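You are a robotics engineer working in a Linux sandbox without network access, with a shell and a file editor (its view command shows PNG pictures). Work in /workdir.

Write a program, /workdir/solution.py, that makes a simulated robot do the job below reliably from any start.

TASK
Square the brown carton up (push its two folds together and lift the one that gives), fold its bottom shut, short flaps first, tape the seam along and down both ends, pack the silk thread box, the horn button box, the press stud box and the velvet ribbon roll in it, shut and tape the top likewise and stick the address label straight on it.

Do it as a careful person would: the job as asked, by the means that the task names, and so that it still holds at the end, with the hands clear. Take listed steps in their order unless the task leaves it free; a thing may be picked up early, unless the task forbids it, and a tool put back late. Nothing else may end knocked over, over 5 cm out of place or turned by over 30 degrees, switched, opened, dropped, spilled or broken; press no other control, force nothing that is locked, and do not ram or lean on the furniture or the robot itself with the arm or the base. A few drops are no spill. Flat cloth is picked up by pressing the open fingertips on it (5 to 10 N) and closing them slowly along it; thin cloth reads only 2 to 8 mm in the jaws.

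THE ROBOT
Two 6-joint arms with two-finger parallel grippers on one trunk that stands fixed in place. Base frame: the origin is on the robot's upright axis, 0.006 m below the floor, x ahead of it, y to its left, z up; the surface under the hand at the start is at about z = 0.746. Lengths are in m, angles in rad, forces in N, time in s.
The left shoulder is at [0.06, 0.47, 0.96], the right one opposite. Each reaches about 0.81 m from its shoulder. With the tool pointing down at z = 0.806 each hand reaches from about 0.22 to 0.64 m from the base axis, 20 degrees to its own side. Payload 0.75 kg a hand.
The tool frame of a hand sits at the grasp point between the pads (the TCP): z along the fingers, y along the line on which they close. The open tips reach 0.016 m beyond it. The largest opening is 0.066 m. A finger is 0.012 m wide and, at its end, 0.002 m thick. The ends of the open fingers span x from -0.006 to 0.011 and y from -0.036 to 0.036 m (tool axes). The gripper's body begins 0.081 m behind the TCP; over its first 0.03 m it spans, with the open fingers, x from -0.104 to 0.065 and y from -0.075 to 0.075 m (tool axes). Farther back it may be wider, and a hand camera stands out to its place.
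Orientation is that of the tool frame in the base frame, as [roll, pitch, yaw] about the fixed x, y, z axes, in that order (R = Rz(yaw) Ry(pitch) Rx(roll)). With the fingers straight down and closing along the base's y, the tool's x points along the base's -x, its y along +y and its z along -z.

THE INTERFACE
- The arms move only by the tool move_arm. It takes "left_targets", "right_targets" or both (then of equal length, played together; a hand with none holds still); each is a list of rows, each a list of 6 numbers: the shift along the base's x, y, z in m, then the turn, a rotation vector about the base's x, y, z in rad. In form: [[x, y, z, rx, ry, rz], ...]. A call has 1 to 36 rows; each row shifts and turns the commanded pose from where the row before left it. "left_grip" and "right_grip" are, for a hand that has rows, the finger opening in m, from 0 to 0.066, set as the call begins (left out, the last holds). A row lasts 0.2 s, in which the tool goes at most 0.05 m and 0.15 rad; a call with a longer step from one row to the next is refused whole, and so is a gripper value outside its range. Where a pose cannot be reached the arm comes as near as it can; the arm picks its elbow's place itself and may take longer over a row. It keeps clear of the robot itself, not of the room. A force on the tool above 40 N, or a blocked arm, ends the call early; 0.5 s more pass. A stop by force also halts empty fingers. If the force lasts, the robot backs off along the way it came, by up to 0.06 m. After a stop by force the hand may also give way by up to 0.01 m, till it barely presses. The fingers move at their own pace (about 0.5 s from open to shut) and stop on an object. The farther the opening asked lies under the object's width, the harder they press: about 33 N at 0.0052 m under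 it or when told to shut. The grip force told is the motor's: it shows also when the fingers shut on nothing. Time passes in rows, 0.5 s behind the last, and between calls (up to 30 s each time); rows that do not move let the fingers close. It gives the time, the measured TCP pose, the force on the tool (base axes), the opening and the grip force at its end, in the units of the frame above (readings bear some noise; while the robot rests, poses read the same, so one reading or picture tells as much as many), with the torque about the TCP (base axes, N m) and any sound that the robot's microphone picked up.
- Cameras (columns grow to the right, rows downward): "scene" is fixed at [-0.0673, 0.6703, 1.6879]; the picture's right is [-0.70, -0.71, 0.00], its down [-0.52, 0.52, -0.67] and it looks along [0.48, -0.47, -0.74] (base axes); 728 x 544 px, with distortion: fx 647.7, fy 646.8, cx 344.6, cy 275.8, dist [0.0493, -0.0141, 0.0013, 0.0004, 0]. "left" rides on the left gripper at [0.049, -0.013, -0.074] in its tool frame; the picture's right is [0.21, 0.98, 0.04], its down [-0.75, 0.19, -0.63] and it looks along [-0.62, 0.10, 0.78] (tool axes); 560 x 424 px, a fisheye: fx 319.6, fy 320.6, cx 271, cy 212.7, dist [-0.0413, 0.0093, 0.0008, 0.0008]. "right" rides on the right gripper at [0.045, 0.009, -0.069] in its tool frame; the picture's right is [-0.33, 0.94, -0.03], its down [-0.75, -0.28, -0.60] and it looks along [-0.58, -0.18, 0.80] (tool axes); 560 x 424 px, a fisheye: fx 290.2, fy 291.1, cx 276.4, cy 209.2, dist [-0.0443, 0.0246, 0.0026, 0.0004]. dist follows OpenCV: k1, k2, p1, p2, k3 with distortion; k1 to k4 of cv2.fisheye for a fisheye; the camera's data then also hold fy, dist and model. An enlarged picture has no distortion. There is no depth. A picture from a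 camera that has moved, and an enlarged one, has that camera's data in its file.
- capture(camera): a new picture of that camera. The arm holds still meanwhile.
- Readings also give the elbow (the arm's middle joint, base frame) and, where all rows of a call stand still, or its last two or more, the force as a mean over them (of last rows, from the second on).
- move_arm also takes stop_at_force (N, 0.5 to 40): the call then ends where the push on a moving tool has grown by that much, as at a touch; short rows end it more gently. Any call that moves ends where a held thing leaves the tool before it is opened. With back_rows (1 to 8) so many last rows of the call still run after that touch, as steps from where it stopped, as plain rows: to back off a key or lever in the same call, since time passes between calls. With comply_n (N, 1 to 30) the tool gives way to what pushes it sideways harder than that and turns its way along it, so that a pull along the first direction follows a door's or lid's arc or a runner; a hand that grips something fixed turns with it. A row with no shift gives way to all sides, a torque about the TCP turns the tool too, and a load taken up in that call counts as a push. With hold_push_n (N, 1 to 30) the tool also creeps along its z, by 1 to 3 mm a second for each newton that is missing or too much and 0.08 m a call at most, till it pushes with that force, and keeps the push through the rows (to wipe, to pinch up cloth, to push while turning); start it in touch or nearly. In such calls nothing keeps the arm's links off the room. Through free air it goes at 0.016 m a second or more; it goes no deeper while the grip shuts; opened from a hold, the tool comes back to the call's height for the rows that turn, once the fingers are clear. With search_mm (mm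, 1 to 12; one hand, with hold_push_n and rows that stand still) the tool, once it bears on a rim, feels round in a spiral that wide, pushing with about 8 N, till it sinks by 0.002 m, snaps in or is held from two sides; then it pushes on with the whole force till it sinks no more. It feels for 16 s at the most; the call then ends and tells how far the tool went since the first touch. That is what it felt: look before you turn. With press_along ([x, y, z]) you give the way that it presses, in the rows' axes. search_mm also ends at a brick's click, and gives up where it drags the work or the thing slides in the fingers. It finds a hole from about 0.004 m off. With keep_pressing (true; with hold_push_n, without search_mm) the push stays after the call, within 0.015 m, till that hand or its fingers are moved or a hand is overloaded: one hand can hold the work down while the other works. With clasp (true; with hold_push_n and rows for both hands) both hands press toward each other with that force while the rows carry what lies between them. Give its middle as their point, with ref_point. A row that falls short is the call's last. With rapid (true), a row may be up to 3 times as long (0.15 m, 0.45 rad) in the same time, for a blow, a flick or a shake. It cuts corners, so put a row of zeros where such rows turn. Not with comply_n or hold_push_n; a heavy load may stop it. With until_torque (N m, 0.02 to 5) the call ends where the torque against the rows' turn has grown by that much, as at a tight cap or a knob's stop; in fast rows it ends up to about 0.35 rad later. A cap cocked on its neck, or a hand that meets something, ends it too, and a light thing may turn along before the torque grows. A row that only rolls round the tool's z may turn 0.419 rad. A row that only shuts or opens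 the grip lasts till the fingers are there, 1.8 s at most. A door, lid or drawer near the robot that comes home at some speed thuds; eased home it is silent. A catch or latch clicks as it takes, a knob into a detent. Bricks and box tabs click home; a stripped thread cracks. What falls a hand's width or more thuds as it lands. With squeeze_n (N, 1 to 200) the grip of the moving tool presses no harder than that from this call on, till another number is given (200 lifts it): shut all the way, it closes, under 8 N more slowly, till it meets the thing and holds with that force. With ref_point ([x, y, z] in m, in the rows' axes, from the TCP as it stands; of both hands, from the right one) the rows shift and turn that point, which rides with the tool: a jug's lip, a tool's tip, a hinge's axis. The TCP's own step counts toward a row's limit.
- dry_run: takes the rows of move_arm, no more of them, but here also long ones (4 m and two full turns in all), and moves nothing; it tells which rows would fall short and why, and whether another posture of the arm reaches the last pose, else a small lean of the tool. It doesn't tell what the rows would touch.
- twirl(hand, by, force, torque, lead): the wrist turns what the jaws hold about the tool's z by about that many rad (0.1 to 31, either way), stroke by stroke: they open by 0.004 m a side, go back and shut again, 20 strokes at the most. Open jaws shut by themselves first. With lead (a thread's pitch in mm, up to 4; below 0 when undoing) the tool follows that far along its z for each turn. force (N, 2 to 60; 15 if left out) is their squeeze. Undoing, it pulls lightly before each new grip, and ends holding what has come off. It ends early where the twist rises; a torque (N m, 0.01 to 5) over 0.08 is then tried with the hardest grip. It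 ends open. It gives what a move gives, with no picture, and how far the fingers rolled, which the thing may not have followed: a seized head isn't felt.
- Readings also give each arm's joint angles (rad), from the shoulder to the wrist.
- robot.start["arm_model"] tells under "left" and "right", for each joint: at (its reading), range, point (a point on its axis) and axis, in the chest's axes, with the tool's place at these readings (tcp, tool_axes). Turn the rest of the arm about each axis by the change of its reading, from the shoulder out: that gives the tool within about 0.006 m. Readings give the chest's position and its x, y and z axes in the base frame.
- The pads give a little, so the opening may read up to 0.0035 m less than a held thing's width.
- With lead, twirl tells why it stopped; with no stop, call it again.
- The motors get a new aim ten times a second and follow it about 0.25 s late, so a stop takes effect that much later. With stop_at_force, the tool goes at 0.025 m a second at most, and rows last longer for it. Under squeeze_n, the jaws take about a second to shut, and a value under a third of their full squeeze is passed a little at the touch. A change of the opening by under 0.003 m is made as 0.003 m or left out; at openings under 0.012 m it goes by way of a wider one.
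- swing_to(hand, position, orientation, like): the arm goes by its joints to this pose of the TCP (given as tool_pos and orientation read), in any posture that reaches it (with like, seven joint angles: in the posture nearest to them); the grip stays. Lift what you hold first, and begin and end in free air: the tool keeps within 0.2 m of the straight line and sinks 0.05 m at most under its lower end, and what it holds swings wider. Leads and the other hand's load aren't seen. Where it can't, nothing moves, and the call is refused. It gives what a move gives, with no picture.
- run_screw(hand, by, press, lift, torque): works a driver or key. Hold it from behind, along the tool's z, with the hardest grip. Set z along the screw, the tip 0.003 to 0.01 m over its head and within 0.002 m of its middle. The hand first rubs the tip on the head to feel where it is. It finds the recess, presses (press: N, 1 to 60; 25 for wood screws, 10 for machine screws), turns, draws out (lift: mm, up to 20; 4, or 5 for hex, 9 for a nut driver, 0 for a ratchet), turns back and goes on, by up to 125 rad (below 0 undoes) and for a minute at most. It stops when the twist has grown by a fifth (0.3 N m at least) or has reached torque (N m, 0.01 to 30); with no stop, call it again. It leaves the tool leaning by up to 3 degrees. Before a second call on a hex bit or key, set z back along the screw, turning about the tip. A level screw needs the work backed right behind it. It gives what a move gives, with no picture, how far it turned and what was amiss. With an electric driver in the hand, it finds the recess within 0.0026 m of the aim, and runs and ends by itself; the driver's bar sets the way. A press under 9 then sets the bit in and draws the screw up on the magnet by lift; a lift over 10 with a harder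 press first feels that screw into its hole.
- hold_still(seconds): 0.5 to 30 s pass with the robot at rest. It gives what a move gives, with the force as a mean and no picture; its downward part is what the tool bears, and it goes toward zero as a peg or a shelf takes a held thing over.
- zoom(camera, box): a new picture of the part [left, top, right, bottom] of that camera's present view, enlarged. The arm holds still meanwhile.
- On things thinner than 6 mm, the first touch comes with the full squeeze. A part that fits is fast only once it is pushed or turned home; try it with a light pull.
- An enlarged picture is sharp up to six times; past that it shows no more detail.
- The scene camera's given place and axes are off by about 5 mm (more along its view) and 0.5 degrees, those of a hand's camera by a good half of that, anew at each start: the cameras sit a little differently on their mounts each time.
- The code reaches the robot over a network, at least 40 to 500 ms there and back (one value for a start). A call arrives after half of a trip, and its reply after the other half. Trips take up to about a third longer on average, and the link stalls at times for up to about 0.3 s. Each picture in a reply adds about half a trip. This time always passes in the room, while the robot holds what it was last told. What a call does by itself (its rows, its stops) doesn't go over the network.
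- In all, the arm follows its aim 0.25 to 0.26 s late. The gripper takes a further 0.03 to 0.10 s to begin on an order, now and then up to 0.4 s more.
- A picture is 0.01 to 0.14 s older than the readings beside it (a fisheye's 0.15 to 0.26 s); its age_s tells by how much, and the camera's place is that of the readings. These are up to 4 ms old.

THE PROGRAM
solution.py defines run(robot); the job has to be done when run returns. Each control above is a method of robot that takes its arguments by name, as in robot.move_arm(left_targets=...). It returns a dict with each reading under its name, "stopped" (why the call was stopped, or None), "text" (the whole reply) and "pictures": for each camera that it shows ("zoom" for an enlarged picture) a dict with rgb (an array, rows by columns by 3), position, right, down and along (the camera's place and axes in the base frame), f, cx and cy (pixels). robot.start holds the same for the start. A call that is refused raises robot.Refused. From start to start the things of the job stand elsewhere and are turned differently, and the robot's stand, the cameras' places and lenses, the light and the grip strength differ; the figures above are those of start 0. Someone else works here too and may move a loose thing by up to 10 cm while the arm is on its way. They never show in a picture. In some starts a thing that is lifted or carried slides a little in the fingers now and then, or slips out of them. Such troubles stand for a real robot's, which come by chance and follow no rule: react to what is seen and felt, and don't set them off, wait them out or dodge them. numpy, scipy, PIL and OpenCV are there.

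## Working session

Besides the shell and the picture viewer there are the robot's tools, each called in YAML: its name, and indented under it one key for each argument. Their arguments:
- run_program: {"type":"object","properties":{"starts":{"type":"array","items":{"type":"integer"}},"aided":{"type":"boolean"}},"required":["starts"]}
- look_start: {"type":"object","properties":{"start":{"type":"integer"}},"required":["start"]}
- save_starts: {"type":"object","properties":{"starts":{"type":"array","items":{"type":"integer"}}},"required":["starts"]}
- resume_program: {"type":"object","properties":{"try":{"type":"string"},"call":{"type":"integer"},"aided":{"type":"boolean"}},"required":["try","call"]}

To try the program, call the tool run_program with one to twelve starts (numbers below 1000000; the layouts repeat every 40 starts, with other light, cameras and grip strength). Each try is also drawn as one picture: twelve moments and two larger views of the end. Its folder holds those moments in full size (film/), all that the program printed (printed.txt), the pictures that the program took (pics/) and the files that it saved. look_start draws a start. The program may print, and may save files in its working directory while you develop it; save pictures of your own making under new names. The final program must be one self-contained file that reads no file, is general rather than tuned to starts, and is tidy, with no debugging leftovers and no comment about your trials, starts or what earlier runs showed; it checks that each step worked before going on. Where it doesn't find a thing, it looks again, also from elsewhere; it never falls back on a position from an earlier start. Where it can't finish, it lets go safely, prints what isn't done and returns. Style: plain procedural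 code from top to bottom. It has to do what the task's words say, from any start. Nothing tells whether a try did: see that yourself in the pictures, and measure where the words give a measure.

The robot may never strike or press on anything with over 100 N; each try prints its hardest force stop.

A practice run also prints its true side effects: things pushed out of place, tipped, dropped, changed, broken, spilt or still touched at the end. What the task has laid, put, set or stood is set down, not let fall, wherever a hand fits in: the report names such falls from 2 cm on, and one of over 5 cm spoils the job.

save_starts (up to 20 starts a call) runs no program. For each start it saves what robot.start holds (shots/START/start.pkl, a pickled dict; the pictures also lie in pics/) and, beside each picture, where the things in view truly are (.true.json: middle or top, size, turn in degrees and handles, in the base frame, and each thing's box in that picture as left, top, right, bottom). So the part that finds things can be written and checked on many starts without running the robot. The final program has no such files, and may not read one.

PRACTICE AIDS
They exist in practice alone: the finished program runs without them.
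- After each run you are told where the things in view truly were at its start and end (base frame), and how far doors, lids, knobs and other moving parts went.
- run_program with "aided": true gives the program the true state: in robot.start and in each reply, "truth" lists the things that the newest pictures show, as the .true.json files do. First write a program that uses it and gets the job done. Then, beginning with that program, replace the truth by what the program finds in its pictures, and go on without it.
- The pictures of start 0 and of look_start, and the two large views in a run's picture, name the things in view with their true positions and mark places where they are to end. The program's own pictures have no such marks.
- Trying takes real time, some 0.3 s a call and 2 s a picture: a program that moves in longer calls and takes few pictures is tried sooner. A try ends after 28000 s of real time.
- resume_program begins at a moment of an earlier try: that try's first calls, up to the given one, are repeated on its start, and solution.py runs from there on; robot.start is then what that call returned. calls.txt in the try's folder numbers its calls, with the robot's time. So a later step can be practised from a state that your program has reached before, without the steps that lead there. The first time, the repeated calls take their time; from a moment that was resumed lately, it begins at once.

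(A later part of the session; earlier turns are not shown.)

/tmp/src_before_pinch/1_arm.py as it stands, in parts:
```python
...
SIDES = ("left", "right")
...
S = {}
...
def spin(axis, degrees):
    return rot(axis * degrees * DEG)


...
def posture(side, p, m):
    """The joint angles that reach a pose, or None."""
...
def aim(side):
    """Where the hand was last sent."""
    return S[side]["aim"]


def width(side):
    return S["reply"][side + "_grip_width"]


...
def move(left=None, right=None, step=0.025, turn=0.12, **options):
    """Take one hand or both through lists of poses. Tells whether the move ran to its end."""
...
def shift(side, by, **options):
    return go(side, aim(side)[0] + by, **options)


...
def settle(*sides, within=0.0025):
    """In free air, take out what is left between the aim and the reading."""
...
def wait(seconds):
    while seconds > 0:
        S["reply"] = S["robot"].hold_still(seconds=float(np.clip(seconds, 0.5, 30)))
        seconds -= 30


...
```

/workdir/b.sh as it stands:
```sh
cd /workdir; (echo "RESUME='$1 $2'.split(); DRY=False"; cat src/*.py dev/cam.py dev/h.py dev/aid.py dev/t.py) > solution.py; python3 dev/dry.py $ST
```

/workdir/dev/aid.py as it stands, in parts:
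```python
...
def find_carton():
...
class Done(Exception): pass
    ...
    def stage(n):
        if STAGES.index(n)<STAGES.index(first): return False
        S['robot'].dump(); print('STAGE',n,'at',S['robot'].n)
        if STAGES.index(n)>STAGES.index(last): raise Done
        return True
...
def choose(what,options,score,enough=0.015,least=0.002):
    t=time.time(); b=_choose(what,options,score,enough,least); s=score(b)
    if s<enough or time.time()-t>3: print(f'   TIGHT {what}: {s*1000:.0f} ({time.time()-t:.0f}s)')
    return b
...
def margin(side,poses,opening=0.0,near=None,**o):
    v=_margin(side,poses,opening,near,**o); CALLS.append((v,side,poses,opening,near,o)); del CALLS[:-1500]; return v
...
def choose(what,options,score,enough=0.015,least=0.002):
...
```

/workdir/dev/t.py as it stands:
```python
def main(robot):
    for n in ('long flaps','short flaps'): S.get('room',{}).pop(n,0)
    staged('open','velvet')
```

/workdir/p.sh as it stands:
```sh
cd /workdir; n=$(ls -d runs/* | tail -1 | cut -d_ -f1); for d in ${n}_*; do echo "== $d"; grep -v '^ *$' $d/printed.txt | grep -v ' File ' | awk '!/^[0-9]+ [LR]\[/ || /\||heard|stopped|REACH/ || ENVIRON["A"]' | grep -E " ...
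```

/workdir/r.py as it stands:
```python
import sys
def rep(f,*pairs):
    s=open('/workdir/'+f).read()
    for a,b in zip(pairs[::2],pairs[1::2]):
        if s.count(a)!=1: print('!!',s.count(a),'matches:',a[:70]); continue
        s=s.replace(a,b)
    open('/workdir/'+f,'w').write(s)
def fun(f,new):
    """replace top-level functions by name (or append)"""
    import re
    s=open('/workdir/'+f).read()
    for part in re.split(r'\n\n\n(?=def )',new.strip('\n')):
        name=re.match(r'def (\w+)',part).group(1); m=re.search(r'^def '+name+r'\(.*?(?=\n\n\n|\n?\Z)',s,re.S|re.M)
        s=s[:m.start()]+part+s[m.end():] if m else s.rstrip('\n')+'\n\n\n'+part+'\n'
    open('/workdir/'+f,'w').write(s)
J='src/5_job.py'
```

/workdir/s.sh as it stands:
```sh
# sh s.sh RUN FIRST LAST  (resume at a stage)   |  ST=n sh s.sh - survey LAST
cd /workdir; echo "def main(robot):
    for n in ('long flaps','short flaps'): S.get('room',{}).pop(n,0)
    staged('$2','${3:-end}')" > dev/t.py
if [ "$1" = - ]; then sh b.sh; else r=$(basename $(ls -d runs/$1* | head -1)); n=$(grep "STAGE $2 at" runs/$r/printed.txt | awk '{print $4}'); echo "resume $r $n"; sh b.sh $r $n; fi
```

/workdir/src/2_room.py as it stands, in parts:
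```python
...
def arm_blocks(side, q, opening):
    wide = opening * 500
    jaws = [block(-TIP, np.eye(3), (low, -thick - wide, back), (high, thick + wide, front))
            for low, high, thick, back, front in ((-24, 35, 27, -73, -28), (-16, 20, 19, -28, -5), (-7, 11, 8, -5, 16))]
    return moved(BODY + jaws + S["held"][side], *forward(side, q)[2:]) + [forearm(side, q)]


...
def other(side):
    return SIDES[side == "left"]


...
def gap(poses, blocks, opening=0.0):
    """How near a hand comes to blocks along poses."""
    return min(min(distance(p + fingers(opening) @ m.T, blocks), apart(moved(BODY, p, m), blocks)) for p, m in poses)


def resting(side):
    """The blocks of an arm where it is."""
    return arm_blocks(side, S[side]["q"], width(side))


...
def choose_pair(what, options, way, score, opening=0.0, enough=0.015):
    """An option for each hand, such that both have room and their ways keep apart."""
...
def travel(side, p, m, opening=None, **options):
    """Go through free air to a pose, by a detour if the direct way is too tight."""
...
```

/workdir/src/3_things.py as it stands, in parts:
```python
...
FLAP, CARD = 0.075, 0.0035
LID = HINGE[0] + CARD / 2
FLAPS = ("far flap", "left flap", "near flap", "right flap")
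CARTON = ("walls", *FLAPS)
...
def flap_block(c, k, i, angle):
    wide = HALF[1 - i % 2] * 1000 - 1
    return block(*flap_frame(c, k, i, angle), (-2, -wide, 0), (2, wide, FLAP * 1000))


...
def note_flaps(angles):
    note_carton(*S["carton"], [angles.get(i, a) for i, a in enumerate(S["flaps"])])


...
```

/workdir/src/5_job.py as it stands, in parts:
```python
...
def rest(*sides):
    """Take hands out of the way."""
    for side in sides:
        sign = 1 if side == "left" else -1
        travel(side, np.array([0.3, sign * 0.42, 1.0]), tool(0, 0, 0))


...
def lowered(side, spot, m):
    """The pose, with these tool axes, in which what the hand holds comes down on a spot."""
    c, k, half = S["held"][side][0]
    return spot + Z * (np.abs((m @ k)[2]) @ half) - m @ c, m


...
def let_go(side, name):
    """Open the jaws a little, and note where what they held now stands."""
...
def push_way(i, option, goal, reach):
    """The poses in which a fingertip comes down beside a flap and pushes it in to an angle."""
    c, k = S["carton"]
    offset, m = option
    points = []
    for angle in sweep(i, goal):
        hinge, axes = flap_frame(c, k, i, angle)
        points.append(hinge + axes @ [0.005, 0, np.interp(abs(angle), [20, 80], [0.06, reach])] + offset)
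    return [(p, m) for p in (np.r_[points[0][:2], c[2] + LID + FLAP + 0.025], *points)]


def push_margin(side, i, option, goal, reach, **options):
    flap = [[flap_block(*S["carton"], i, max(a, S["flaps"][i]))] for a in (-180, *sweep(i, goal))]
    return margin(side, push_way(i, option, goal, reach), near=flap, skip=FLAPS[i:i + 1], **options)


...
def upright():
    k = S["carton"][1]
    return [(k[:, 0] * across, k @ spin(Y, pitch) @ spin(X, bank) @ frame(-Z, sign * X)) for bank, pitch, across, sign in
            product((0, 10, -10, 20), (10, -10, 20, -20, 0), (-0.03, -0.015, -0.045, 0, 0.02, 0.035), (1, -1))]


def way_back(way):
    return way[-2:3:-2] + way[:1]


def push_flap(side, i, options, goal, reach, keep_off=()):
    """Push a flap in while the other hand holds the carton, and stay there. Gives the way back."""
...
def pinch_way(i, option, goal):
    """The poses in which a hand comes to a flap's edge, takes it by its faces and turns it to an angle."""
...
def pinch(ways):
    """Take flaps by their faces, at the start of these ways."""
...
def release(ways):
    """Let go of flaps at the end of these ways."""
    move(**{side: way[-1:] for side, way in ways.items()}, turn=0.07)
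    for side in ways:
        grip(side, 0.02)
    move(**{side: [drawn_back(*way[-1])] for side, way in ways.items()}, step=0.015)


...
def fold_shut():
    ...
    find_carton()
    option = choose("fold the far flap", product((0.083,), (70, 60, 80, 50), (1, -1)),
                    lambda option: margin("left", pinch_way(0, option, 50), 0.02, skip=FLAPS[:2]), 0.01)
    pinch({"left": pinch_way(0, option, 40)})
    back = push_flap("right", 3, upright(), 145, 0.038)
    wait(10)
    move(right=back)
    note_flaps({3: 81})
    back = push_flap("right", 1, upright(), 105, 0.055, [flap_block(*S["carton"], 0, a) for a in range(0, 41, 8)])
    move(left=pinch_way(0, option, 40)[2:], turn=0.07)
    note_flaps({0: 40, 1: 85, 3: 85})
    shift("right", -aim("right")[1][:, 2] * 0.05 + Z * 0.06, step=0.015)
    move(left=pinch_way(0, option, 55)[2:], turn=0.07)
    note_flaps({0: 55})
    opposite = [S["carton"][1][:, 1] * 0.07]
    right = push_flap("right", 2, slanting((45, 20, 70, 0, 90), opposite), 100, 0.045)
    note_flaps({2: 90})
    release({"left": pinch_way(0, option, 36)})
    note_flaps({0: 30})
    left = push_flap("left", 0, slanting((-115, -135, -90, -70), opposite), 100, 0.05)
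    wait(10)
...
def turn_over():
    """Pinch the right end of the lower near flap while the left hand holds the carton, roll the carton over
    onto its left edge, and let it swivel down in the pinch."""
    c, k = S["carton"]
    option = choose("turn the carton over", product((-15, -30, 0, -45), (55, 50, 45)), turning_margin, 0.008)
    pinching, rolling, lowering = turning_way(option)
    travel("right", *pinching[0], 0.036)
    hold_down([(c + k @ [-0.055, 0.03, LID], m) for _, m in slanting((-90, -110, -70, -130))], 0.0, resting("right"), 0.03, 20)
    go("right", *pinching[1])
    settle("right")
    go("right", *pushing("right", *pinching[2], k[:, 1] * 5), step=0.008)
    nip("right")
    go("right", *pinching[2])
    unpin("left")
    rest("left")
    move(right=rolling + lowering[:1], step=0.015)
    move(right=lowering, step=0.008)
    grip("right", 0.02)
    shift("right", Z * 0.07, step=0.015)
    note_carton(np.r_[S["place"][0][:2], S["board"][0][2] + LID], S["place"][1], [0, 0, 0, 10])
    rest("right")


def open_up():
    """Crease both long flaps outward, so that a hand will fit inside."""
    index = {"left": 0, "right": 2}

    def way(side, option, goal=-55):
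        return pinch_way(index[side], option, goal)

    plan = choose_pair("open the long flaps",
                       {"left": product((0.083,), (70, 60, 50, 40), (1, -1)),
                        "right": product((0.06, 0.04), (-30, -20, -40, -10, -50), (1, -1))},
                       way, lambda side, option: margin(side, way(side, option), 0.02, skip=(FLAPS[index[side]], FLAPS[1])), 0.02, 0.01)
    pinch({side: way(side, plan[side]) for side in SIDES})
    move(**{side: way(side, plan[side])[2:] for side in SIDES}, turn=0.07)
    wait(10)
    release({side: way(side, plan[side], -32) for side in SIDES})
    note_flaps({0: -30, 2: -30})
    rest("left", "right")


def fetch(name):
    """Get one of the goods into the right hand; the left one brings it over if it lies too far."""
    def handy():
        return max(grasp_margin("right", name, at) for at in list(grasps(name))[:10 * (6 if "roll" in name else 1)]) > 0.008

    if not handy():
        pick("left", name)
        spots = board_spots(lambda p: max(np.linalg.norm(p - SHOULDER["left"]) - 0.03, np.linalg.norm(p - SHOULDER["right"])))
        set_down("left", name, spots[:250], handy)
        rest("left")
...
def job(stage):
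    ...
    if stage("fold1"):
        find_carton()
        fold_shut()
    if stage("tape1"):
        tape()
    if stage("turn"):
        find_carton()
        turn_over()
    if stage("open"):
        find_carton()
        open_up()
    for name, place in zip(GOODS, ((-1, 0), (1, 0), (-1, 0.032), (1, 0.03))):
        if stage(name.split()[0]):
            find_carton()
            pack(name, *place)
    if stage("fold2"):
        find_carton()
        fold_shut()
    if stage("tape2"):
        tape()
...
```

```bash
cd /workdir && python3 - <<'E'
from r import *
rep(J,'''[0, 0, 0, 10])
    rest("right")
''','''[0, 0, 0, 10])
''','''    if stage("open"):
''','''    if stage("open"):
        rest("right")
''')
E
sh s.sh 078 open velvet
```

```text
resume 078_start9 150
END 250 729
```

resume_program:
  try: "078_start9"
  call: 150
  aided: true

```text
start 9: the program ran to its end; ended at 773 s after 129 calls; force stops 0; side effects: none; picture: runs/080_start9/film.png
truly, at the start (base frame, m): brown carton middle [0.449, -0.078, 0.745], turned -93.0 degrees; silk thread box middle [0.343, 0.147, 0.76], turned -145.0 degrees; brown carton inside top [0.405, -0.076, 0.821], turned -93.0 degrees; horn button box middle [0.376, 0.245, 0.759], turned 87.0 degrees; press stud box middle [0.566, 0.259, 0.757], turned 161.0 degrees; velvet ribbon roll middle [0.427, 0.128, 0.757], turned 50.0 degrees; address label middle [0.535, 0.143, 0.818], turned -93.0 degrees; label feeder middle [0.561, 0.142, 0.78], turned -93.0 degrees; brown carton front bottom flap middle [0.361, -0.074, 0.745], turned to 0.0 degrees (shut 90.0, open 0.0); brown carton left bottom flap middle [0.366, -0.044, 0.751], turned to 0.0 degrees (shut 90.0, open 0.0); brown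 carton back bottom flap middle [0.353, -0.223, 0.754], turned to 0.0 degrees (shut 90.0, open 0.0); brown carton left wall middle [0.451, -0.048, 0.751], turned to 2.0 degrees (shut 90.0, open 0.0); brown carton right bottom flap middle [0.356, -0.254, 0.747], turned to -0.0 degrees (shut 90.0, open 0.0); black project board middle [0.441, -0.153, 0.737], turned -93.0 degrees; brown carton back wall middle [0.442, -0.228, 0.754], turned to 178.0 degrees (shut 90.0, open 0.0); brown carton right wall middle [0.44, -0.258, 0.747], turned to 2.0 degrees (shut 90.0, open 0.0)
truly, at the end (base frame, m): brown carton middle [0.456, -0.126, 0.795], turned -54.0 degrees; silk thread box middle [0.419, -0.21, 0.767], turned -54.0 degrees; horn button box middle [0.37, -0.138, 0.766], turned -54.0 degrees; press stud box middle [0.413, -0.201, 0.798], turned -54.0 degrees; velvet ribbon roll middle [0.372, -0.145, 0.796], turned -87.0 degrees; address label middle [0.535, 0.143, 0.818], turned -93.0 degrees; brown carton left top flap middle [0.334, -0.09, 0.88], turned to 9.9 degrees (shut 90.0, open 0.0); brown carton back top flap middle [0.317, -0.228, 0.879], turned to -28.8 degrees (shut 90.0, open 0.0); brown carton front top flap middle [0.471, -0.114, 0.879], turned to -30.2 degrees (shut 90.0, open 0.0); brown carton right top flap middle [0.454, -0.253, 0.88], turned to 8.0 degrees (shut 90.0, open 0.0); brown carton left wall middle [0.331, -0.085, 0.795], turned to 89.8 degrees (shut 90.0, open 0.0); brown carton back wall middle [0.332, -0.217, 0.795], turned to 90.2 degrees (shut 90.0, open 0.0); brown carton left bottom flap middle [0.353, -0.116, 0.748], turned to 89.7 degrees (shut 90.0, open 0.0); brown carton right wall middle [0.457, -0.257, 0.795], turned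 to 89.8 degrees (shut 90.0, open 0.0); brown carton back bottom flap middle [0.363, -0.194, 0.745], turned to 90.0 degrees (shut 90.0, open 0.0); brown carton front bottom flap middle [0.425, -0.148, 0.745], turned to 90.0 degrees (shut 90.0, open 0.0)
truly, parts that move: brown carton front bottom flap turns from 90 (shut) to 0 (open) degrees: 0 at the start, 0 to 90.2 on the way, 90 at the end; brown carton left bottom flap turns from 90 (shut) to 0 (open) degrees: 0 at the start, 0 to 89.9 on the way, 89.7 at the end; brown carton back bottom flap turns from 90 (shut) to 0 (open) degrees: 0 at the start, 0 to 90.1 on the way, 90 at the end; brown carton left wall turns from 90 (shut) to 0 (open) degrees: 2 at the start, 2 to 89.9 on the way, 89.8 at the end; brown carton right bottom flap turns from 90 (shut) to 0 (open) degrees: -0 at the start, -0 to 89.9 on the way, 89.7 at the end; brown carton back wall turns from 90 (shut) to 0 (open) degrees: 178 at the start, 90.1 to 178 on the way, 90.2 at the end; brown carton right wall turns from 90 (shut) to 0 (open) degrees: 2 at the start, 2 to 89.9 on the way, 89.8 at the end; brown carton right top flap turns from 90 (shut) to 0 (open) degrees: 11.9 at the start, 7.9 to 11.9 on the way, 8 at the end
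```

```bash
cd /workdir && sh p.sh
```

```text
== runs/080_start9
STAGE open at 150
 stale []
 carton off [-7. -1. -0.] 0 up -1.0 [-1. 0. 1. 12.] 
156 L[405 -53 919] e[4 -5 23] F[-4 6 11] g36.0 R[368 -254 897] e[1 0 0] F[0 1 4] g36.4 | W89.9 c[452,-113,795] y-52 t90 LT=22 RT=12 
157 L[405 -53 913] e[4 -6 17] F[-4 4 9] g2.5 | W89.9 c[454,-111,795] y-52 t87 FT=3 LT=26 RT=12 
158 R[369 -253 895] e[1 1 -1] F[0 3 0] g2.5 | W89.9 c[449,-116,795] y-54 t88 LT=22 RT=12 
159 L[433 -26 881] e[0 -4 6] F[-8 1 3] g2.5 R[333 -272 876] e[-1 8 1] F[2 5 3] g2.5 | W89.9 c[445,-119,798] y-52 t90 BT=-52 FT=-54 LT=10 RT=12 
161 L[420 -35 899] e[-2 -4 10] F[7 -8 3] g2.5 R[347 -267 889] e[1 4 1] F[-2 -3 1] g2.5 | W89.8 c[443,-118,797] y-51 t89 BT=-31 FT=-33 LT=10 RT=12 
162 L[420 -35 899] e[-2 -4 10] F[-1 2 1] g20.5 | W89.8 c[446,-122,795] y-53 t88 BT=-31 FT=-30 LT=10 RT=12 
163 R[347 -271 888] e[2 0 -1] F[-2 -3 0] g20.5 | W89.8 c[446,-123,795] y-53 t90 BT=-29 FT=-30 LT=10 RT=12 
164 L[418 14 924] e[0 0 -4] F[7 -7 -3] g20.5 R[307 -262 929] e[1 2 -3] F[1 0 -6] g20.5 | W89.8 c[448,-117,795] y-53 t90 BT=-29 FT=-30 LT=10 RT=12 
STAGE silk at 166
 stale []
 carton off [-5. 0. 0.] -1 up -1.0 [-30. 10. -29. 12.] 
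 silk thread box off [0. 0. 0.] tilt 0 
 silk thread box off [8. 7. 2.] tilt 0 
 TIGHT pack the silk thread box: -2 (0s)
190 R[416 -200 773] e[1 0 3] F[0 2 8] g46.8 | W89.8 c[449,-117,795] y-53 t90 BT=-29 FT=-30 LT=10 RT=9 
192 R[409 -189 962] e[0 4 2] F[0 0 -5] g58.7 | W89.8 c[449,-118,795] y-53 t90 BT=-29 FT=-30 LT=10 RT=9 
STAGE horn at 192
 carton off [0. -0. 0.] 0 up -1.0 [-30. 10. -29. 9.] 
 horn button box off [0. 0. 0.] tilt 0 
 TIGHT take the horn button box: 7 (0s)
 horn button box off [6. 2. 3.] tilt 0 
 TIGHT pack the horn button box: -0 (0s)
219 R[362 -124 774] e[0 4 3] F[1 0 5] g50.8 | W89.8 c[452,-120,795] y-54 t90 BT=-29 FT=-30 LT=10 RT=9 
221 R[371 -135 962] e[3 1 1] F[0 1 -5] g63.0 | W89.8 c[453,-122,795] y-54 t90 BT=-29 FT=-30 LT=10 RT=8 
STAGE press at 221
 carton off [0. -6. 0.] -1 up -1.0 [-30. 10. -29. 8.] 
 press stud box off [0. 0. 0.] tilt 0 
 press stud box off [5. 10. 5.] tilt 0 
 TIGHT pack the press stud box: -2 (0s)
STAGE velvet at 249
 stale []
 carton off [0. -0. 0.] 0 up -1.0 [-30. 10. -29. 8.] 
 velvet ribbon roll off [0. 0. 0.] tilt 0 
 velvet ribbon roll off [5. 4. 1.] tilt 0 
 TIGHT pack the velvet ribbon roll: 0 (0s)
277 R[367 -137 795] e[0 -2 1] F[2 2 4] g51.5 | W89.8 c[455,-125,795] y-54 t90 BT=-29 FT=-30 LT=10 RT=8 
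279 R[368 -137 954] e[1 -2 0] F[0 0 -5] g63.7 | W89.8 c[456,-126,795] y-54 t90 BT=-29 FT=-30 LT=10 RT=8 
STAGE fold2 at 279
END 279 773
```

```bash
cd /workdir && python3 - <<'E'
from r import *
rep(J,'''product((0.083,), (70, 60, 50, 40), (1, -1)),
                        "right": product((0.06, 0.04),''','''product((0.05, 0.035), (40, 30, 50, 20), (1, -1)),
                        "right": product((0.04, 0.02),''','skip=(FLAPS[index[side]], FLAPS[1])','skip=(FLAPS[index[side]],)')
E
W=1 V=1 sh s.sh 078 open open | grep -vE '^[0-9]+ [LR]\[|File';W=1 V=1 sh s.sh 080 fold2 end | grep -vE '^[0-9]+ [LR]\[|File'
```

```text
resume 078_start9 150
STAGE open at 150
STAGE silk at 164
END 164 484
resume 080_start9 279
STAGE fold2 at 279
   TIGHT fold the far flap: 6 (0s)
   WHY l z[ 0.19 -0.81 -0.56] (-1.4,0.5,1.1) . . q4=0.19:7 q4=0.18:6 . . . . (1.5,0.8,-1.0)
   TIGHT push the right flap in: 14 (1s)
   TIGHT push the near flap in: 8 (0s)
   WHY r z[-0.16  0.55 -0.82] (0.7,1.0,-1.6) near:8 near:8 robot:10 robot:11 . . . . far flap:9
STAGE tape2 at 311
STAGE label at 365
STAGE end at 386
END 386 1095
```

resume_program:
  try: "080_start9"
  call: 279
  aided: true

```text
start 9: the program ran to its end; ended at 998 s after 72 calls; force stops 0; side effects: swap gun is still touched; picture: runs/081_start9/film.png
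truly, at the start (base frame, m): brown carton middle [0.449, -0.078, 0.745], turned -93.0 degrees; silk thread box middle [0.343, 0.147, 0.76], turned -145.0 degrees; brown carton inside top [0.405, -0.076, 0.821], turned -93.0 degrees; horn button box middle [0.376, 0.245, 0.759], turned 87.0 degrees; press stud box middle [0.566, 0.259, 0.757], turned 161.0 degrees; velvet ribbon roll middle [0.427, 0.128, 0.757], turned 50.0 degrees; address label middle [0.535, 0.143, 0.818], turned -93.0 degrees; label feeder middle [0.561, 0.142, 0.78], turned -93.0 degrees; brown carton front bottom flap middle [0.361, -0.074, 0.745], turned to 0.0 degrees (shut 90.0, open 0.0); brown carton left bottom flap middle [0.366, -0.044, 0.751], turned to 0.0 degrees (shut 90.0, open 0.0); brown carton back bottom flap middle [0.353, -0.223, 0.754], turned to 0.0 degrees (shut 90.0, open 0.0); brown carton left wall middle [0.451, -0.048, 0.751], turned to 2.0 degrees (shut 90.0, open 0.0); brown carton right bottom flap middle [0.356, -0.254, 0.747], turned to -0.0 degrees (shut 90.0, open 0.0); black project board middle [0.441, -0.153, 0.737], turned -93.0 degrees; brown carton back wall middle [0.442, -0.228, 0.754], turned to 178.0 degrees (shut 90.0, open 0.0); brown carton right wall middle [0.44, -0.258, 0.747], turned to 2.0 degrees (shut 90.0, open 0.0)
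truly, at the end (base frame, m): brown carton middle [0.402, -0.149, 0.795], turned -37.0 degrees; silk thread box middle [0.39, -0.236, 0.767], turned -38.0 degrees; brown carton inside top [0.356, -0.21, 0.751], turned -37.0 degrees; horn button box middle [0.325, -0.179, 0.766], turned -36.0 degrees; press stud box middle [0.384, -0.231, 0.798], turned -38.0 degrees; velvet ribbon roll middle [0.327, -0.184, 0.796], turned -68.0 degrees; address label middle [0.535, 0.143, 0.818], turned -93.0 degrees; red tape gun middle [0.424, -0.235, 0.975], turned 153.0 degrees; brown carton front bottom flap middle [0.379, -0.179, 0.745], turned to 90.0 degrees (shut 90.0, open 0.0); black project board middle [0.441, -0.153, 0.737], turned -93.0 degrees; brown carton left bottom flap middle [0.305, -0.169, 0.748], turned to 89.7 degrees (shut 90.0, open 0.0); brown carton front top flap middle [0.401, -0.15, 0.884], turned to 2.5 degrees (shut 90.0, open 0.0); brown carton left wall middle [0.273, -0.147, 0.795], turned to 87.5 degrees (shut 90.0, open 0.0); brown carton left top flap middle [0.304, -0.169, 0.845], turned to 85.2 degrees (shut 90.0, open 0.0); brown carton back bottom flap middle [0.338, -0.245, 0.745], turned to 90.0 degrees (shut 90.0, open 0.0); brown carton right bottom flap middle [0.412, -0.255, 0.748], turned to 89.7 degrees (shut 90.0, open 0.0)
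truly, parts that move: brown carton front bottom flap turns from 90 (shut) to 0 (open) degrees: 0 at the start, 0 to 90.2 on the way, 90 at the end; brown carton left bottom flap turns from 90 (shut) to 0 (open) degrees: 0 at the start, 0 to 89.9 on the way, 89.7 at the end; brown carton back bottom flap turns from 90 (shut) to 0 (open) degrees: 0 at the start, 0 to 90 on the way, 90 at the end; brown carton left wall turns from 90 (shut) to 0 (open) degrees: 2 at the start, 2 to 89.9 on the way, 87.5 at the end; brown carton right bottom flap turns from 90 (shut) to 0 (open) degrees: -0 at the start, -0 to 89.9 on the way, 89.7 at the end; brown carton back wall turns from 90 (shut) to 0 (open) degrees: 178 at the start, 90.1 to 178 on the way, 92.5 at the end; brown carton right wall turns from 90 (shut) to 0 (open) degrees: 2 at the start, 2 to 89.9 on the way, 87.5 at the end; brown carton right top flap turns from 90 (shut) to 0 (open) degrees: 11.9 at the start, 7.9 to 113.1 on the way, 90.5 at the end
```

```bash
cd /workdir && sh p.sh
```

```text
== runs/081_start9
STAGE fold2 at 279
 stale []
 carton off [0. -4. 0.] 0 up -1.0 [-30. 10. -29. 8.] 
285 L[360 -124 842] e[3 -2 8] F[0 -2 6] R[430 -217 840] e[-1 4 5] F[1 2 7] | W89.8 c[456,-126,795] y-54 t90 BT=-29 FT=-30 LT=104 RT=93 
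287 L[322 -70 945] e[2 1 -3] F[5 -10 -1] R[469 -274 949] e[0 -2 2] F[-10 -2 -1] | W89.8 c[456,-126,795] y-54 t90 BT=-29 FT=-30 LT=61 RT=54 
 stale []
 carton off [0. 0. 0.] 0 up -1.0 [-30. 61. -29. 54.] 
 TIGHT fold the far flap: 7 (0s)
 TIGHT push the right flap in: 14 (1s)
295 R[456 -214 832] e[-2 11 18] F[-9 3 23] | W89.8 c[459,-124,795] y-52 t90 BT=-29 FT=-30 LT=61 RT=113 
 TIGHT push the left flap in: 14 (1s)
297 R[460 -224 950] e[2 1 3] F[0 0 -5] | W89.8 c[460,-125,795] y-52 t90 BT=-29 FT=-30 LT=61 RT=68 
299 R[313 -139 947] e[-1 0 0] F[5 6 0] | W89.8 c[459,-125,795] y-53 t90 BT=-29 FT=-30 LT=61 RT=68 
300 R[327 -155 835] e[0 1 3] F[1 2 5] | W89.8 c[459,-125,795] y-53 t90 BT=-29 FT=-30 LT=101 RT=68 
301 L[392 -75 902] e[12 4 17] F[-1 13 13] g12.2 | W87.4 c[456,-125,796] y-54 t90 BT=-29 FT=14 LT=102 RT=68 
302 R[319 -161 942] e[-1 1 1] F[0 -1 -5] | W87.4 c[453,-127,796] y-53 t90 BT=-29 FT=15 LT=96 RT=69 
 TIGHT push the near flap in: 8 (0s)
303 L[383 -84 904] e[10 0 29] F[0 15 17] g18.7 | W87.3 c[450,-130,799] y-52 t91 BT=-29 FT=16 LT=96 RT=70 
304 R[257 -187 950] e[2 -1 3] F[0 0 2] | W87.3 c[450,-130,795] y-52 t90 BT=-29 FT=19 LT=96 RT=73 
305 R[327 -133 842] e[0 0 0] F[2 1 4] | W87.3 c[450,-130,795] y-52 t90 BT=-29 FT=23 LT=96 RT=76 
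306 L[372 -86 900] e[-9 -9 13] F[-1 -11 3] g5.0 | W87.3 c[449,-125,795] y-50 t90 BT=-30 FT=24 LT=96 RT=77 
307 L[372 -87 901] e[-10 -10 14] F[1 -1 2] g20.5 | W87.4 c[440,-127,795] y-46 t90 BT=-29 FT=8 LT=95 RT=68 
308 L[335 -50 911] e[-1 4 -7] F[3 -8 -4] g20.9 | W87.4 c[424,-99,795] y-38 t90 BT=-29 FT=4 LT=94 RT=67 
310 L[412 -71 944] e[1 0 -3] F[1 -1 2] | W87.4 c[435,-107,795] y-41 t90 BT=-29 FT=3 LT=91 RT=67 
311 L[382 -94 839] e[9 6 -2] F[3 3 4] | W87.4 c[416,-124,795] y-40 t90 BT=-29 FT=4 LT=92 RT=67 
313 L[411 -70 941] e[0 2 -6] F[-1 -1 -5] R[257 -188 946] e[1 -1 -1] F[5 4 -2] | W87.4 c[412,-126,795] y-39 t90 BT=-29 LT=87 RT=67 
 stale []
 carton off [-32. 3. 0.] 14 up -1.0 [2. 87. -29. 67.] 
STAGE tape2 at 316
 gun slip [-5 1 0] roller [3 -164 -20] off [4 -8 13] H 
329 L[326 -158 853] e[-2 -2 12] F[-3 3 12] g65.9 | W87.4 c[412,-126,795] y-39 t90 BT=-29 LT=89 RT=67 
330 L[326 -158 853] e[-2 -2 12] F[-2 0 13] g65.9 | W87.4 c[412,-126,795] y-39 t90 BT=-29 FT=3 LT=89 RT=67 
337 R[475 -268 972] e[4 -7 2] F[13 -2 -5] g22.0 | W87.5 c[412,-126,795] y-39 t90 BT=-29 FT=3 LT=89 RT=67 
341 R[462 -256 995] e[3 -5 -3] F[4 -2 -9] g23.0 | W87.5 c[410,-129,795] y-41 t90 BT=-29 FT=3 LT=90 RT=67 
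342 R[470 -260 1029] e[-1 0 -7] F[10 2 -4] g21.6 | W87.5 c[410,-129,795] y-41 t90 BT=-29 FT=3 LT=89 RT=67 
343 R[416 -215 1005] e[0 2 -7] F[7 4 -4] g21.6 | W87.5 c[410,-129,795] y-41 t90 BT=-29 FT=3 LT=89 RT=102 
344 L[323 -156 911] e[-4 0 -5] F[-1 0 -5] g65.9 | W87.5 c[410,-129,795] y-41 t90 BT=-29 FT=3 LT=87 RT=101 
347 L[392 -132 879] e[7 0 2] F[-10 12 0] | W87.5 c[405,-143,795] y-39 t90 BT=-29 FT=3 LT=86 RT=92 
348 L[386 -131 874] e[0 1 -3] F[11 -12 -2] | W87.5 c[403,-145,795] y-38 t90 BT=-29 FT=3 LT=86 RT=92 
349 L[384 -131 878] e[-2 0 0] F[12 -11 -2] | W87.5 c[403,-146,795] y-38 t90 BT=-29 FT=3 LT=86 RT=91 
350 L[382 -130 842] e[-3 2 1] F[3 0 3] | W87.5 c[402,-147,795] y-37 t90 BT=-29 FT=3 LT=86 RT=91 
351 L[378 -127 767] e[-8 4 -74] F[-6 10 5] | W87.5 c[402,-149,795] y-37 t90 BT=-29 LT=85 RT=90 
Traceback (most recent call last):
<run_path>.Trouble: the right hand can't reach [0.377 -0.185 1.013]
END 351 998
```

```bash
cd /workdir && python3 - <<'E'
from r import *
fun(J,'''def open_up(index, options, goal):
    """Crease two opposite flaps outward, so that a hand will fit inside."""
    def way(side, option, angle=goal):
        return pinch_way(index[side], option, angle)

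    plan = choose_pair("open the flaps", options, way, lambda side, option: margin(
        side, way(side, option), 0.02, skip=(FLAPS[index[side]],)), 0.036, 0.012)
    pinch({side: way(side, plan[side]) for side in SIDES})
    move(**{side: way(side, plan[side])[2:] for side in SIDES}, turn=0.07)
    wait(10)
    release({side: way(side, plan[side], 0.58 * goal) for side in SIDES})
    note_flaps({i: 0.55 * goal for i in index.values()})
    rest("left", "right")


def pack(name, across, along):
    """Set one of the goods down in a quarter of the carton, the hand leaning toward the middle."""
    fetch(name)
    c, k = S["carton"]

    def way(option):
        y, m = option
        p, m = lowered("right", c + k @ [across * 0.035, along * y, 2 * CARD - LID], m)
        return [(p - k[:, 1] * along * back + Z * up, m) for back, up in ((0.015, 0.19), (0.015, 0.09), (0.005, 0.05), (0, 0.015), (0, 0))]

    options = [(y, k @ spin(Y, -across * bank) @ spin(X, along * pitch) @ spin(Z, turn) @ S["held"]["right"][0][1].T)
               for y, pitch, bank, turn in product((0.044, 0.04), (10, 5, 15, 0, 20), (15, 12, 18, 21), (90, -90))]
    poses = way(choose(f"pack the {name}", options,
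                       lambda option: margin("right", way(option), width("right") + 0.008, touch=("board",)), 0.01, -0.004))
    travel("right", *poses[0])
    move(right=poses[1:3], step=0.02)
    settle("right")
    move(right=poses[3:], step=0.008)
    let_go("right", name)
    del S["room"][name]
    move(right=poses[3::-1], step=0.015)
''')
rep(J,'''        open_up()
''','''        open_up({"left": 0, "right": 2}, {"left": product((0.05, 0.035), (40, 30, 50, 20), (1, -1)),
                                          "right": product((0.04, 0.02), (-30, -20, -40, -10, -50), (1, -1))}, -60)
        find_carton()
        open_up({"left": 1, "right": 3}, {side: product((0,), (0, 15, -15, 30, -30), (1, -1)) for side in SIDES}, -35)
''','((-1, 0), (1, 0), (-1, 0.032), (1, 0.03))','((1, 1), (-1, 1), (-1, -1), (1, -1))')
E
W=1 V=1 sh s.sh 078 open fold2 | grep -vE '^[0-9]+ [LR]\[|File'
```

```text
resume 078_start9 150
STAGE open at 150
   WHY l z[-0.4  -0.31 -0.87] far618 q2=0.24:-12 . . . . . . . (-1.0,0.6,-0.7)
   WHY l z[-0.4  -0.31 -0.87] far619 far606 . . . . . . . (-1.0,0.6,2.4)
   WHY l z[-0.2  -0.16 -0.97] far628 far613 . . . . . . . (-0.4,0.5,-1.3)
   WHY r z[ 0.49  0.19 -0.85] q5=-3.06:-6 q5=-3.02:-2 q5=3.00:0 . . . . . . (1.0,1.0,2.2)
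   WHY r z[ 0.31  0.03 -0.95] q5=-3.10:-10 q5=-3.09:-9 q5=3.06:-6 q5=2.93:7 . . . . . (0.7,1.2,2.4)
   WHY r z[ 0.11 -0.14 -0.98] q5=-3.12:-12 q5=-3.11:-11 q5=3.08:-8 q5=2.98:2 q5=2.90:10 . . . . (0.5,1.5,2.6)
/workdir/solution.py", line 1304, in run
Trouble: there is no room to open the flaps

END 164 485
```

```bash
cd /workdir && python3 - <<'E'
from r import *
fun(J,'''def open_up():
    """Crease all four flaps outward, so that a hand will fit inside."""
    index = {"left": 0, "right": 2}

    def way(side, option, angle=-60):
        return pinch_way(index[side], option, angle)

    plan = choose_pair("open the flaps", {"left": product((0.05, 0.035), (40, 30, 50, 20), (1, -1)),
                                          "right": product((0.04, 0.02), (-30, -20, -40, -10, -50), (1, -1))}, way,
                       lambda side, option: margin(side, way(side, option), 0.02, skip=(FLAPS[index[side]],)), 0.036, 0.012)
    pinch({side: way(side, plan[side]) for side in SIDES})
    move(**{side: way(side, plan[side])[2:] for side in SIDES}, turn=0.07)
    wait(10)
    move(**{side: way(side, plan[side], -35)[-1:] for side in SIDES}, turn=0.07)
    note_flaps({0: -33, 2: -33})
    release({"right": way("right", plan["right"], -35)})
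    for i in (1, 3):
        back = push_flap("right", i, upright(), -42, 0.055)
        wait(4)
        move(right=back)
        note_flaps({i: -18})
    release({"left": way("left", plan["left"], -35)})
    rest("right", "left")


def sweep(i, goal):
    return np.linspace(S["flaps"][i] - math.copysign(22, goal), goal, 9)
''')
rep(J,'''        open_up({"left": 0, "right": 2}, {"left": product((0.05, 0.035), (40, 30, 50, 20), (1, -1)),
                                          "right": product((0.04, 0.02), (-30, -20, -40, -10, -50), (1, -1))}, -60)
        find_carton()
        open_up({"left": 1, "right": 3}, {side: product((0,), (0, 15, -15, 30, -30), (1, -1)) for side in SIDES}, -35)
''','''        open_up()
''','axes @ [0.005, 0, np.interp','axes @ [math.copysign(0.005, goal), 0, np.interp',
'''max(a, S["flaps"][i]))] for a in (-180, *sweep(i, goal))]''','''sorted((a, goal, S["flaps"][i]))[1])] for a in (S["flaps"][i], *sweep(i, goal))]''')
E
W=1 V=1 sh s.sh 078 open fold2 | grep -vE '^[0-9]+ [LR]\[|File'
```

```text
resume 078_start9 150
STAGE open at 150
STAGE silk at 175
   TIGHT take the silk thread box: 7 (0s)
   WHY r z[ 0.08 -0.15 -0.98] left flap:7 left flap:9 (-0.1,1.3,-0.9)
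   TIGHT pack the silk thread box: 5 (0s)
   WHY r z[ 0.13  0.32 -0.94] (0.2,1.0,1.6) . walls:11 walls:5 walls:5
STAGE horn at 197
   TIGHT pack the horn button box: 4 (0s)
   WHY r z[-0.39 -0.08 -0.92] (0.2,1.9,1.7) near flap:12 walls:6 walls:6 far flap:4
STAGE press at 217
   TIGHT pack the press stud box: 6 (0s)
   WHY r z[-0.13 -0.32 -0.94] (-0.1,1.8,-1.5) walls:12 walls:11 walls:6 far flap:6
STAGE velvet at 238
   TIGHT move the left hand: -1 (1s)
   TIGHT pack the velvet ribbon roll: 2 (0s)
   WHY r z[ 0.35  0.05 -0.94] (-0.2,1.1,-1.3) . walls:6 walls:2 walls:2
STAGE fold2 at 259
   TIGHT fold the far flap: 4 (0s)
   WHY l z[ 0.19 -0.82 -0.54] (-1.5,0.5,1.1) . . q4=0.19:7 q4=0.16:4 . . . . (1.5,0.8,-1.0)
   TIGHT push the right flap in: 14 (1s)
   TIGHT push the near flap in: 7 (0s)
   WHY r z[ 0.1   0.81 -0.57] (1.4,0.7,1.2) near:7 near:9 . robot:12 . robot:9 . robot:8 (1.9,0.7,0.6)
STAGE tape2 at 288
END 288 830
```

```bash
cd /workdir && sh s.sh 078 open end
```

```text
resume 078_start9 150
END 364 1048
```

resume_program:
  try: "078_start9"
  call: 150
  aided: true

```text
start 9: the program ran to its end; ended at 861 s after 150 calls; force stops 0; side effects: swap carton front top is still touched; picture: runs/082_start9/film.png
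truly, at the start (base frame, m): brown carton middle [0.449, -0.078, 0.745], turned -93.0 degrees; silk thread box middle [0.343, 0.147, 0.76], turned -145.0 degrees; brown carton inside top [0.405, -0.076, 0.821], turned -93.0 degrees; horn button box middle [0.376, 0.245, 0.759], turned 87.0 degrees; press stud box middle [0.566, 0.259, 0.757], turned 161.0 degrees; velvet ribbon roll middle [0.427, 0.128, 0.757], turned 50.0 degrees; address label middle [0.535, 0.143, 0.818], turned -93.0 degrees; label feeder middle [0.561, 0.142, 0.78], turned -93.0 degrees; brown carton front bottom flap middle [0.361, -0.074, 0.745], turned to 0.0 degrees (shut 90.0, open 0.0); brown carton left bottom flap middle [0.366, -0.044, 0.751], turned to 0.0 degrees (shut 90.0, open 0.0); brown carton back bottom flap middle [0.353, -0.223, 0.754], turned to 0.0 degrees (shut 90.0, open 0.0); brown carton left wall middle [0.451, -0.048, 0.751], turned to 2.0 degrees (shut 90.0, open 0.0); brown carton right bottom flap middle [0.356, -0.254, 0.747], turned to -0.0 degrees (shut 90.0, open 0.0); black project board middle [0.441, -0.153, 0.737], turned -93.0 degrees; brown carton back wall middle [0.442, -0.228, 0.754], turned to 178.0 degrees (shut 90.0, open 0.0); brown carton right wall middle [0.44, -0.258, 0.747], turned to 2.0 degrees (shut 90.0, open 0.0)
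truly, at the end (base frame, m): brown carton middle [0.461, -0.116, 0.813], turned -54.0 degrees; silk thread box middle [0.409, -0.11, 0.78], turned -53.0 degrees; brown carton inside top [0.404, -0.158, 0.76], turned -54.0 degrees; horn button box middle [0.347, -0.151, 0.77], turned -50.0 degrees; press stud box middle [0.39, -0.216, 0.767], turned -52.0 degrees; velvet ribbon roll middle [0.454, -0.173, 0.777], turned -86.0 degrees; address label middle [0.535, 0.143, 0.818], turned -93.0 degrees; brown carton left top flap middle [0.355, -0.109, 0.854], turned to 85.1 degrees (shut 90.0, open 0.0); brown carton back top flap middle [0.315, -0.225, 0.875], turned to -32.0 degrees (shut 90.0, open 0.0); brown carton front top flap middle [0.439, -0.132, 0.895], turned to 27.8 degrees (shut 90.0, open 0.0); brown carton left wall middle [0.337, -0.075, 0.804], turned to 89.3 degrees (shut 90.0, open 0.0); brown carton back wall middle [0.339, -0.207, 0.795], turned to 90.7 degrees (shut 90.0, open 0.0); brown carton right top flap middle [0.435, -0.221, 0.855], turned to 82.9 degrees (shut 90.0, open 0.0); brown carton left bottom flap middle [0.364, -0.103, 0.757], turned to 89.7 degrees (shut 90.0, open 0.0); brown carton back bottom flap middle [0.374, -0.181, 0.749], turned to 90.0 degrees (shut 90.0, open 0.0); brown carton front bottom flap middle [0.435, -0.135, 0.758], turned to 90.0 degrees (shut 90.0, open 0.0)
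truly, parts that move: brown carton front bottom flap turns from 90 (shut) to 0 (open) degrees: 0 at the start, 0 to 90.2 on the way, 90 at the end; brown carton left bottom flap turns from 90 (shut) to 0 (open) degrees: 0 at the start, 0 to 89.9 on the way, 89.7 at the end; brown carton back bottom flap turns from 90 (shut) to 0 (open) degrees: 0 at the start, 0 to 90 on the way, 90 at the end; brown carton left wall turns from 90 (shut) to 0 (open) degrees: 2 at the start, 2 to 89.9 on the way, 89.3 at the end; brown carton right bottom flap turns from 90 (shut) to 0 (open) degrees: -0 at the start, -0 to 89.9 on the way, 89.7 at the end; brown carton back wall turns from 90 (shut) to 0 (open) degrees: 178 at the start, 90.1 to 178 on the way, 90.7 at the end; brown carton right wall turns from 90 (shut) to 0 (open) degrees: 2 at the start, 2 to 89.9 on the way, 89.8 at the end; brown carton right top flap turns from 90 (shut) to 0 (open) degrees: 11.9 at the start, -32.9 to 136.6 on the way, 82.9 at the end
```

```bash
cd /workdir && sh p.sh | sed -E 's/ e\[[^]]*\]//g; s/W[89][0-9].[0-9] //; s/ t90//' | cut -c1-130
```

```text
== runs/082_start9
STAGE open at 150
 stale []
 carton off [-7. -1. -0.] 0 up -1.0 [-1. 0. 1. 12.] 
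156 L[422 -74 899] F[-6 7 0] g2.2 | c[456,-111,795] y-53 RT=12 
157 R[358 -237 896] F[5 4 4] g2.5 | c[452,-114,795] y-54 RT=12 
158 L[451 -51 873] F[-13 4 2] g2.5 R[319 -258 872] F[2 5 4] g2.5 | c[455,-116,799] y-52 t91 BT=-57 FT=-58 RT=12 
160 L[438 -59 886] F[10 -13 0] g2.5 R[333 -252 889] F[-1 -2 0] g2.5 | c[450,-115,796] y-51 BT=-34 FT=-36 RT=12 
161 R[333 -252 889] F[-2 -3 0] g2.5 | c[450,-115,795] y-51 BT=-34 FT=-36 RT=12 
162 R[333 -254 888] F[-2 -3 0] g20.5 | c[450,-115,796] y-52 t89 BT=-32 FT=-35 RT=12 
164 R[321 -116 949] F[0 1 2] | c[450,-115,796] y-52 t89 BT=-32 FT=-34 RT=12 
165 R[286 -68 892] F[0 -10 4] | c[448,-117,798] y-56 BT=-32 FT=-36 LT=-23 RT=12 
167 R[319 -114 947] F[0 0 -4] | c[450,-113,796] y-54 BT=-32 FT=-35 LT=-10 RT=12 
168 R[410 -232 948] F[-6 -3 -1] | c[451,-113,796] y-54 BT=-32 FT=-35 LT=-10 RT=12 
169 R[453 -285 893] F[-7 1 4] | c[452,-113,796] y-53 BT=-32 FT=-35 LT=-10 RT=-32 
171 R[410 -231 951] F[0 0 -5] | c[453,-113,796] y-53 BT=-32 FT=-35 LT=-10 RT=-16 
172 L[442 -57 887] F[9 -9 1] g2.2 | c[453,-113,796] y-53 BT=-32 FT=-35 LT=-10 RT=-16 
173 L[441 -56 887] F[-1 -1 -4] g20.2 | c[453,-112,795] y-53 BT=-32 FT=-33 LT=-10 RT=-16 
STAGE silk at 176
 stale [' left wall']
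 carton off [1. 1. 0.] -1 up -1.0 [-33. -10. -32. -16.] 
 silk thread box off [0. 0. 0.] tilt 0 
 silk thread box off [2. 8. 2.] tilt 0 
 TIGHT pack the silk thread box: 5 (0s)
STAGE horn at 201
 carton off [0. 1. 0.] 0 up -1.0 [-33. -10. -32. -16.] 
 horn button box off [0. 0. 0.] tilt 0 
 horn button box off [2. 0. 0.] tilt 0 
 TIGHT pack the horn button box: 3 (0s)
227 R[337 -141 774] F[0 -1 7] g61.6 | c[455,-111,795] y-54 BT=-32 FT=-33 LT=-10 RT=-16 
STAGE press at 228
 carton off [3. 0. 0.] -1 up -1.0 [-33. -10. -32. -16.] 
 press stud box off [0. 0. 0.] tilt 0 
 press stud box off [3. 9. 4.] tilt 0 
 TIGHT pack the press stud box: 5 (0s)
STAGE velvet at 255
 carton off [-1. -1. 0.] 0 up -1.0 [-33. -10. -32. -16.] 
 velvet ribbon roll off [0. 0. 0.] tilt 0 
 TIGHT move the left hand: -10 (1s)
 velvet ribbon roll off [3. 5. 2.] tilt 0 
 TIGHT pack the velvet ribbon roll: 3 (0s)
STAGE fold2 at 281
 carton off [0. 0. 0.] 0 up -1.0 [-33. -10. -32. -16.] 
286 L[359 -108 843] F[0 0 6] R[430 -200 841] F[2 2 7] | c[457,-114,795] y-54 BT=-32 FT=-33 LT=104 RT=91 
288 L[313 -41 945] F[6 -10 -1] R[482 -273 948] F[-10 -1 -1] | c[457,-114,795] y-54 BT=-32 FT=-33 LT=61 RT=52 
 stale [' right wall']
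 carton off [0. -3. 0.] 0 up -1.0 [-33. 61. -32. 52.] 
 TIGHT fold the far flap: 4 (0s)
 TIGHT push the right flap in: 14 (1s)
292 L[430 -31 889] F[-7 6 2] g2.2 | c[458,-114,795] y-54 BT=-32 FT=-34 LT=61 RT=52 
293 R[433 -233 948] F[8 6 2] | c[458,-114,795] y-54 BT=-32 FT=-33 LT=61 RT=52 
294 R[429 -228 817] F[-3 2 7] | c[458,-114,795] y-54 BT=-32 FT=-33 LT=61 RT=134 
296 R[433 -231 947] F[0 0 -4] | c[458,-114,795] y-54 BT=-32 FT=-33 LT=61 RT=82 
298 R[343 -133 833] F[1 1 6] | c[458,-114,795] y-54 BT=-32 FT=-33 LT=101 RT=82 
299 L[375 -71 890] F[-3 5 4] g2.5 | c[460,-111,796] y-54 BT=-32 FT=38 LT=102 RT=85 
300 R[334 -145 891] F[3 3 1] stopped in row 8 (right hand): the arm was blocked (hand on the other arm); the commanded pose is now
Traceback (most recent call last):
AssertionError
END 300 861
```

```bash
cd /workdir && python3 - <<'E'
from r import *
fun(J,'''def push_flap(side, i, options, goal, reach):
    """Push a flap to an angle while the other hand holds the carton, and stay there. Gives the way back."""
    option = choose(f"push the {FLAPS[i]}", options, lambda option: push_margin(
        side, i, option, goal, reach, touch=() if i % 2 else CARTON, beside=resting(other(side))))
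    way = push_way(i, option, goal, reach)
    travel(side, *way[0], 0.0)
    move(**{side: way[1:]}, step=0.012)
    return way_back(way)


def holding_way(option):
    """The right hand's poses as it holds the left flap down, and as it draws out from under the far one."""
    p, m = push_way(1, option, 105, 0.055)[-1]
    return [(p, m), (p - m[:, 2] * 0.04, m), (p - m[:, 2] * 0.06 + S["carton"][1] @ [0, -0.04, 0.05], m)]


def holding_margin(option, pinching):
    blocks = [b for at in pinch_way(0, pinching, 40)[5::2] for b in arm_blocks("left", posture("left", *at), 0.003)]
    return min(margin("right", holding_way(option), skip=FLAPS[:2], beside=blocks),
               gap(holding_way(option), [flap_block(*S["carton"], 0, a) for a in range(0, 41, 8)]))
''')
rep(J,'''    back = push_flap("right", 1, upright(), 105, 0.055, [flap_block(*S["carton"], 0, a) for a in range(0, 41, 8)])
''','''    holding = choose("hold the left flap", upright(), lambda holding: min(
        holding_margin(holding, option), push_margin("right", 1, holding, 105, 0.055, beside=resting("left"))))
    push_flap("right", 1, [holding], 105, 0.055)
''','''    shift("right", -aim("right")[1][:, 2] * 0.05 + Z * 0.06, step=0.015)
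''','''    move(right=holding_way(holding)[1:], step=0.015)
''')
E
W=1 V=1 sh s.sh 082 fold2 end | grep -vE '^[0-9]+ [LR]\[|File'
cat > q.sh <<'E'
cd /workdir; sh p.sh "$@" | sed -E 's/ e\[[^]]*\]//g; s/W(89|90).[0-9] //; s/ t90//' | cut -c1-${C:-150}
E
```

```text
resume 082_start9 281
STAGE fold2 at 281
   TIGHT fold the far flap: 3 (0s)
   WHY l z[ 0.17 -0.83 -0.54] (-1.4,0.6,1.1) . . q4=0.22:10 q4=0.15:3 . . . . (1.6,0.8,-1.0)
   TIGHT push the right flap: 14 (1s)
   TIGHT hold the left flap: 8 (2s)
   WHY r z[-0.07  0.37 -0.93] robot:8 . (0.4,1.1,-0.2)
   TIGHT push the near flap: 7 (0s)
   WHY r z[ 0.13  0.81 -0.57] (1.5,0.6,1.2) near:7 near:10 . robot:12 . robot:8 . robot:8 (1.9,0.7,0.6)
STAGE tape2 at 310
STAGE label at 364
STAGE end at 385
END 385 1094
```

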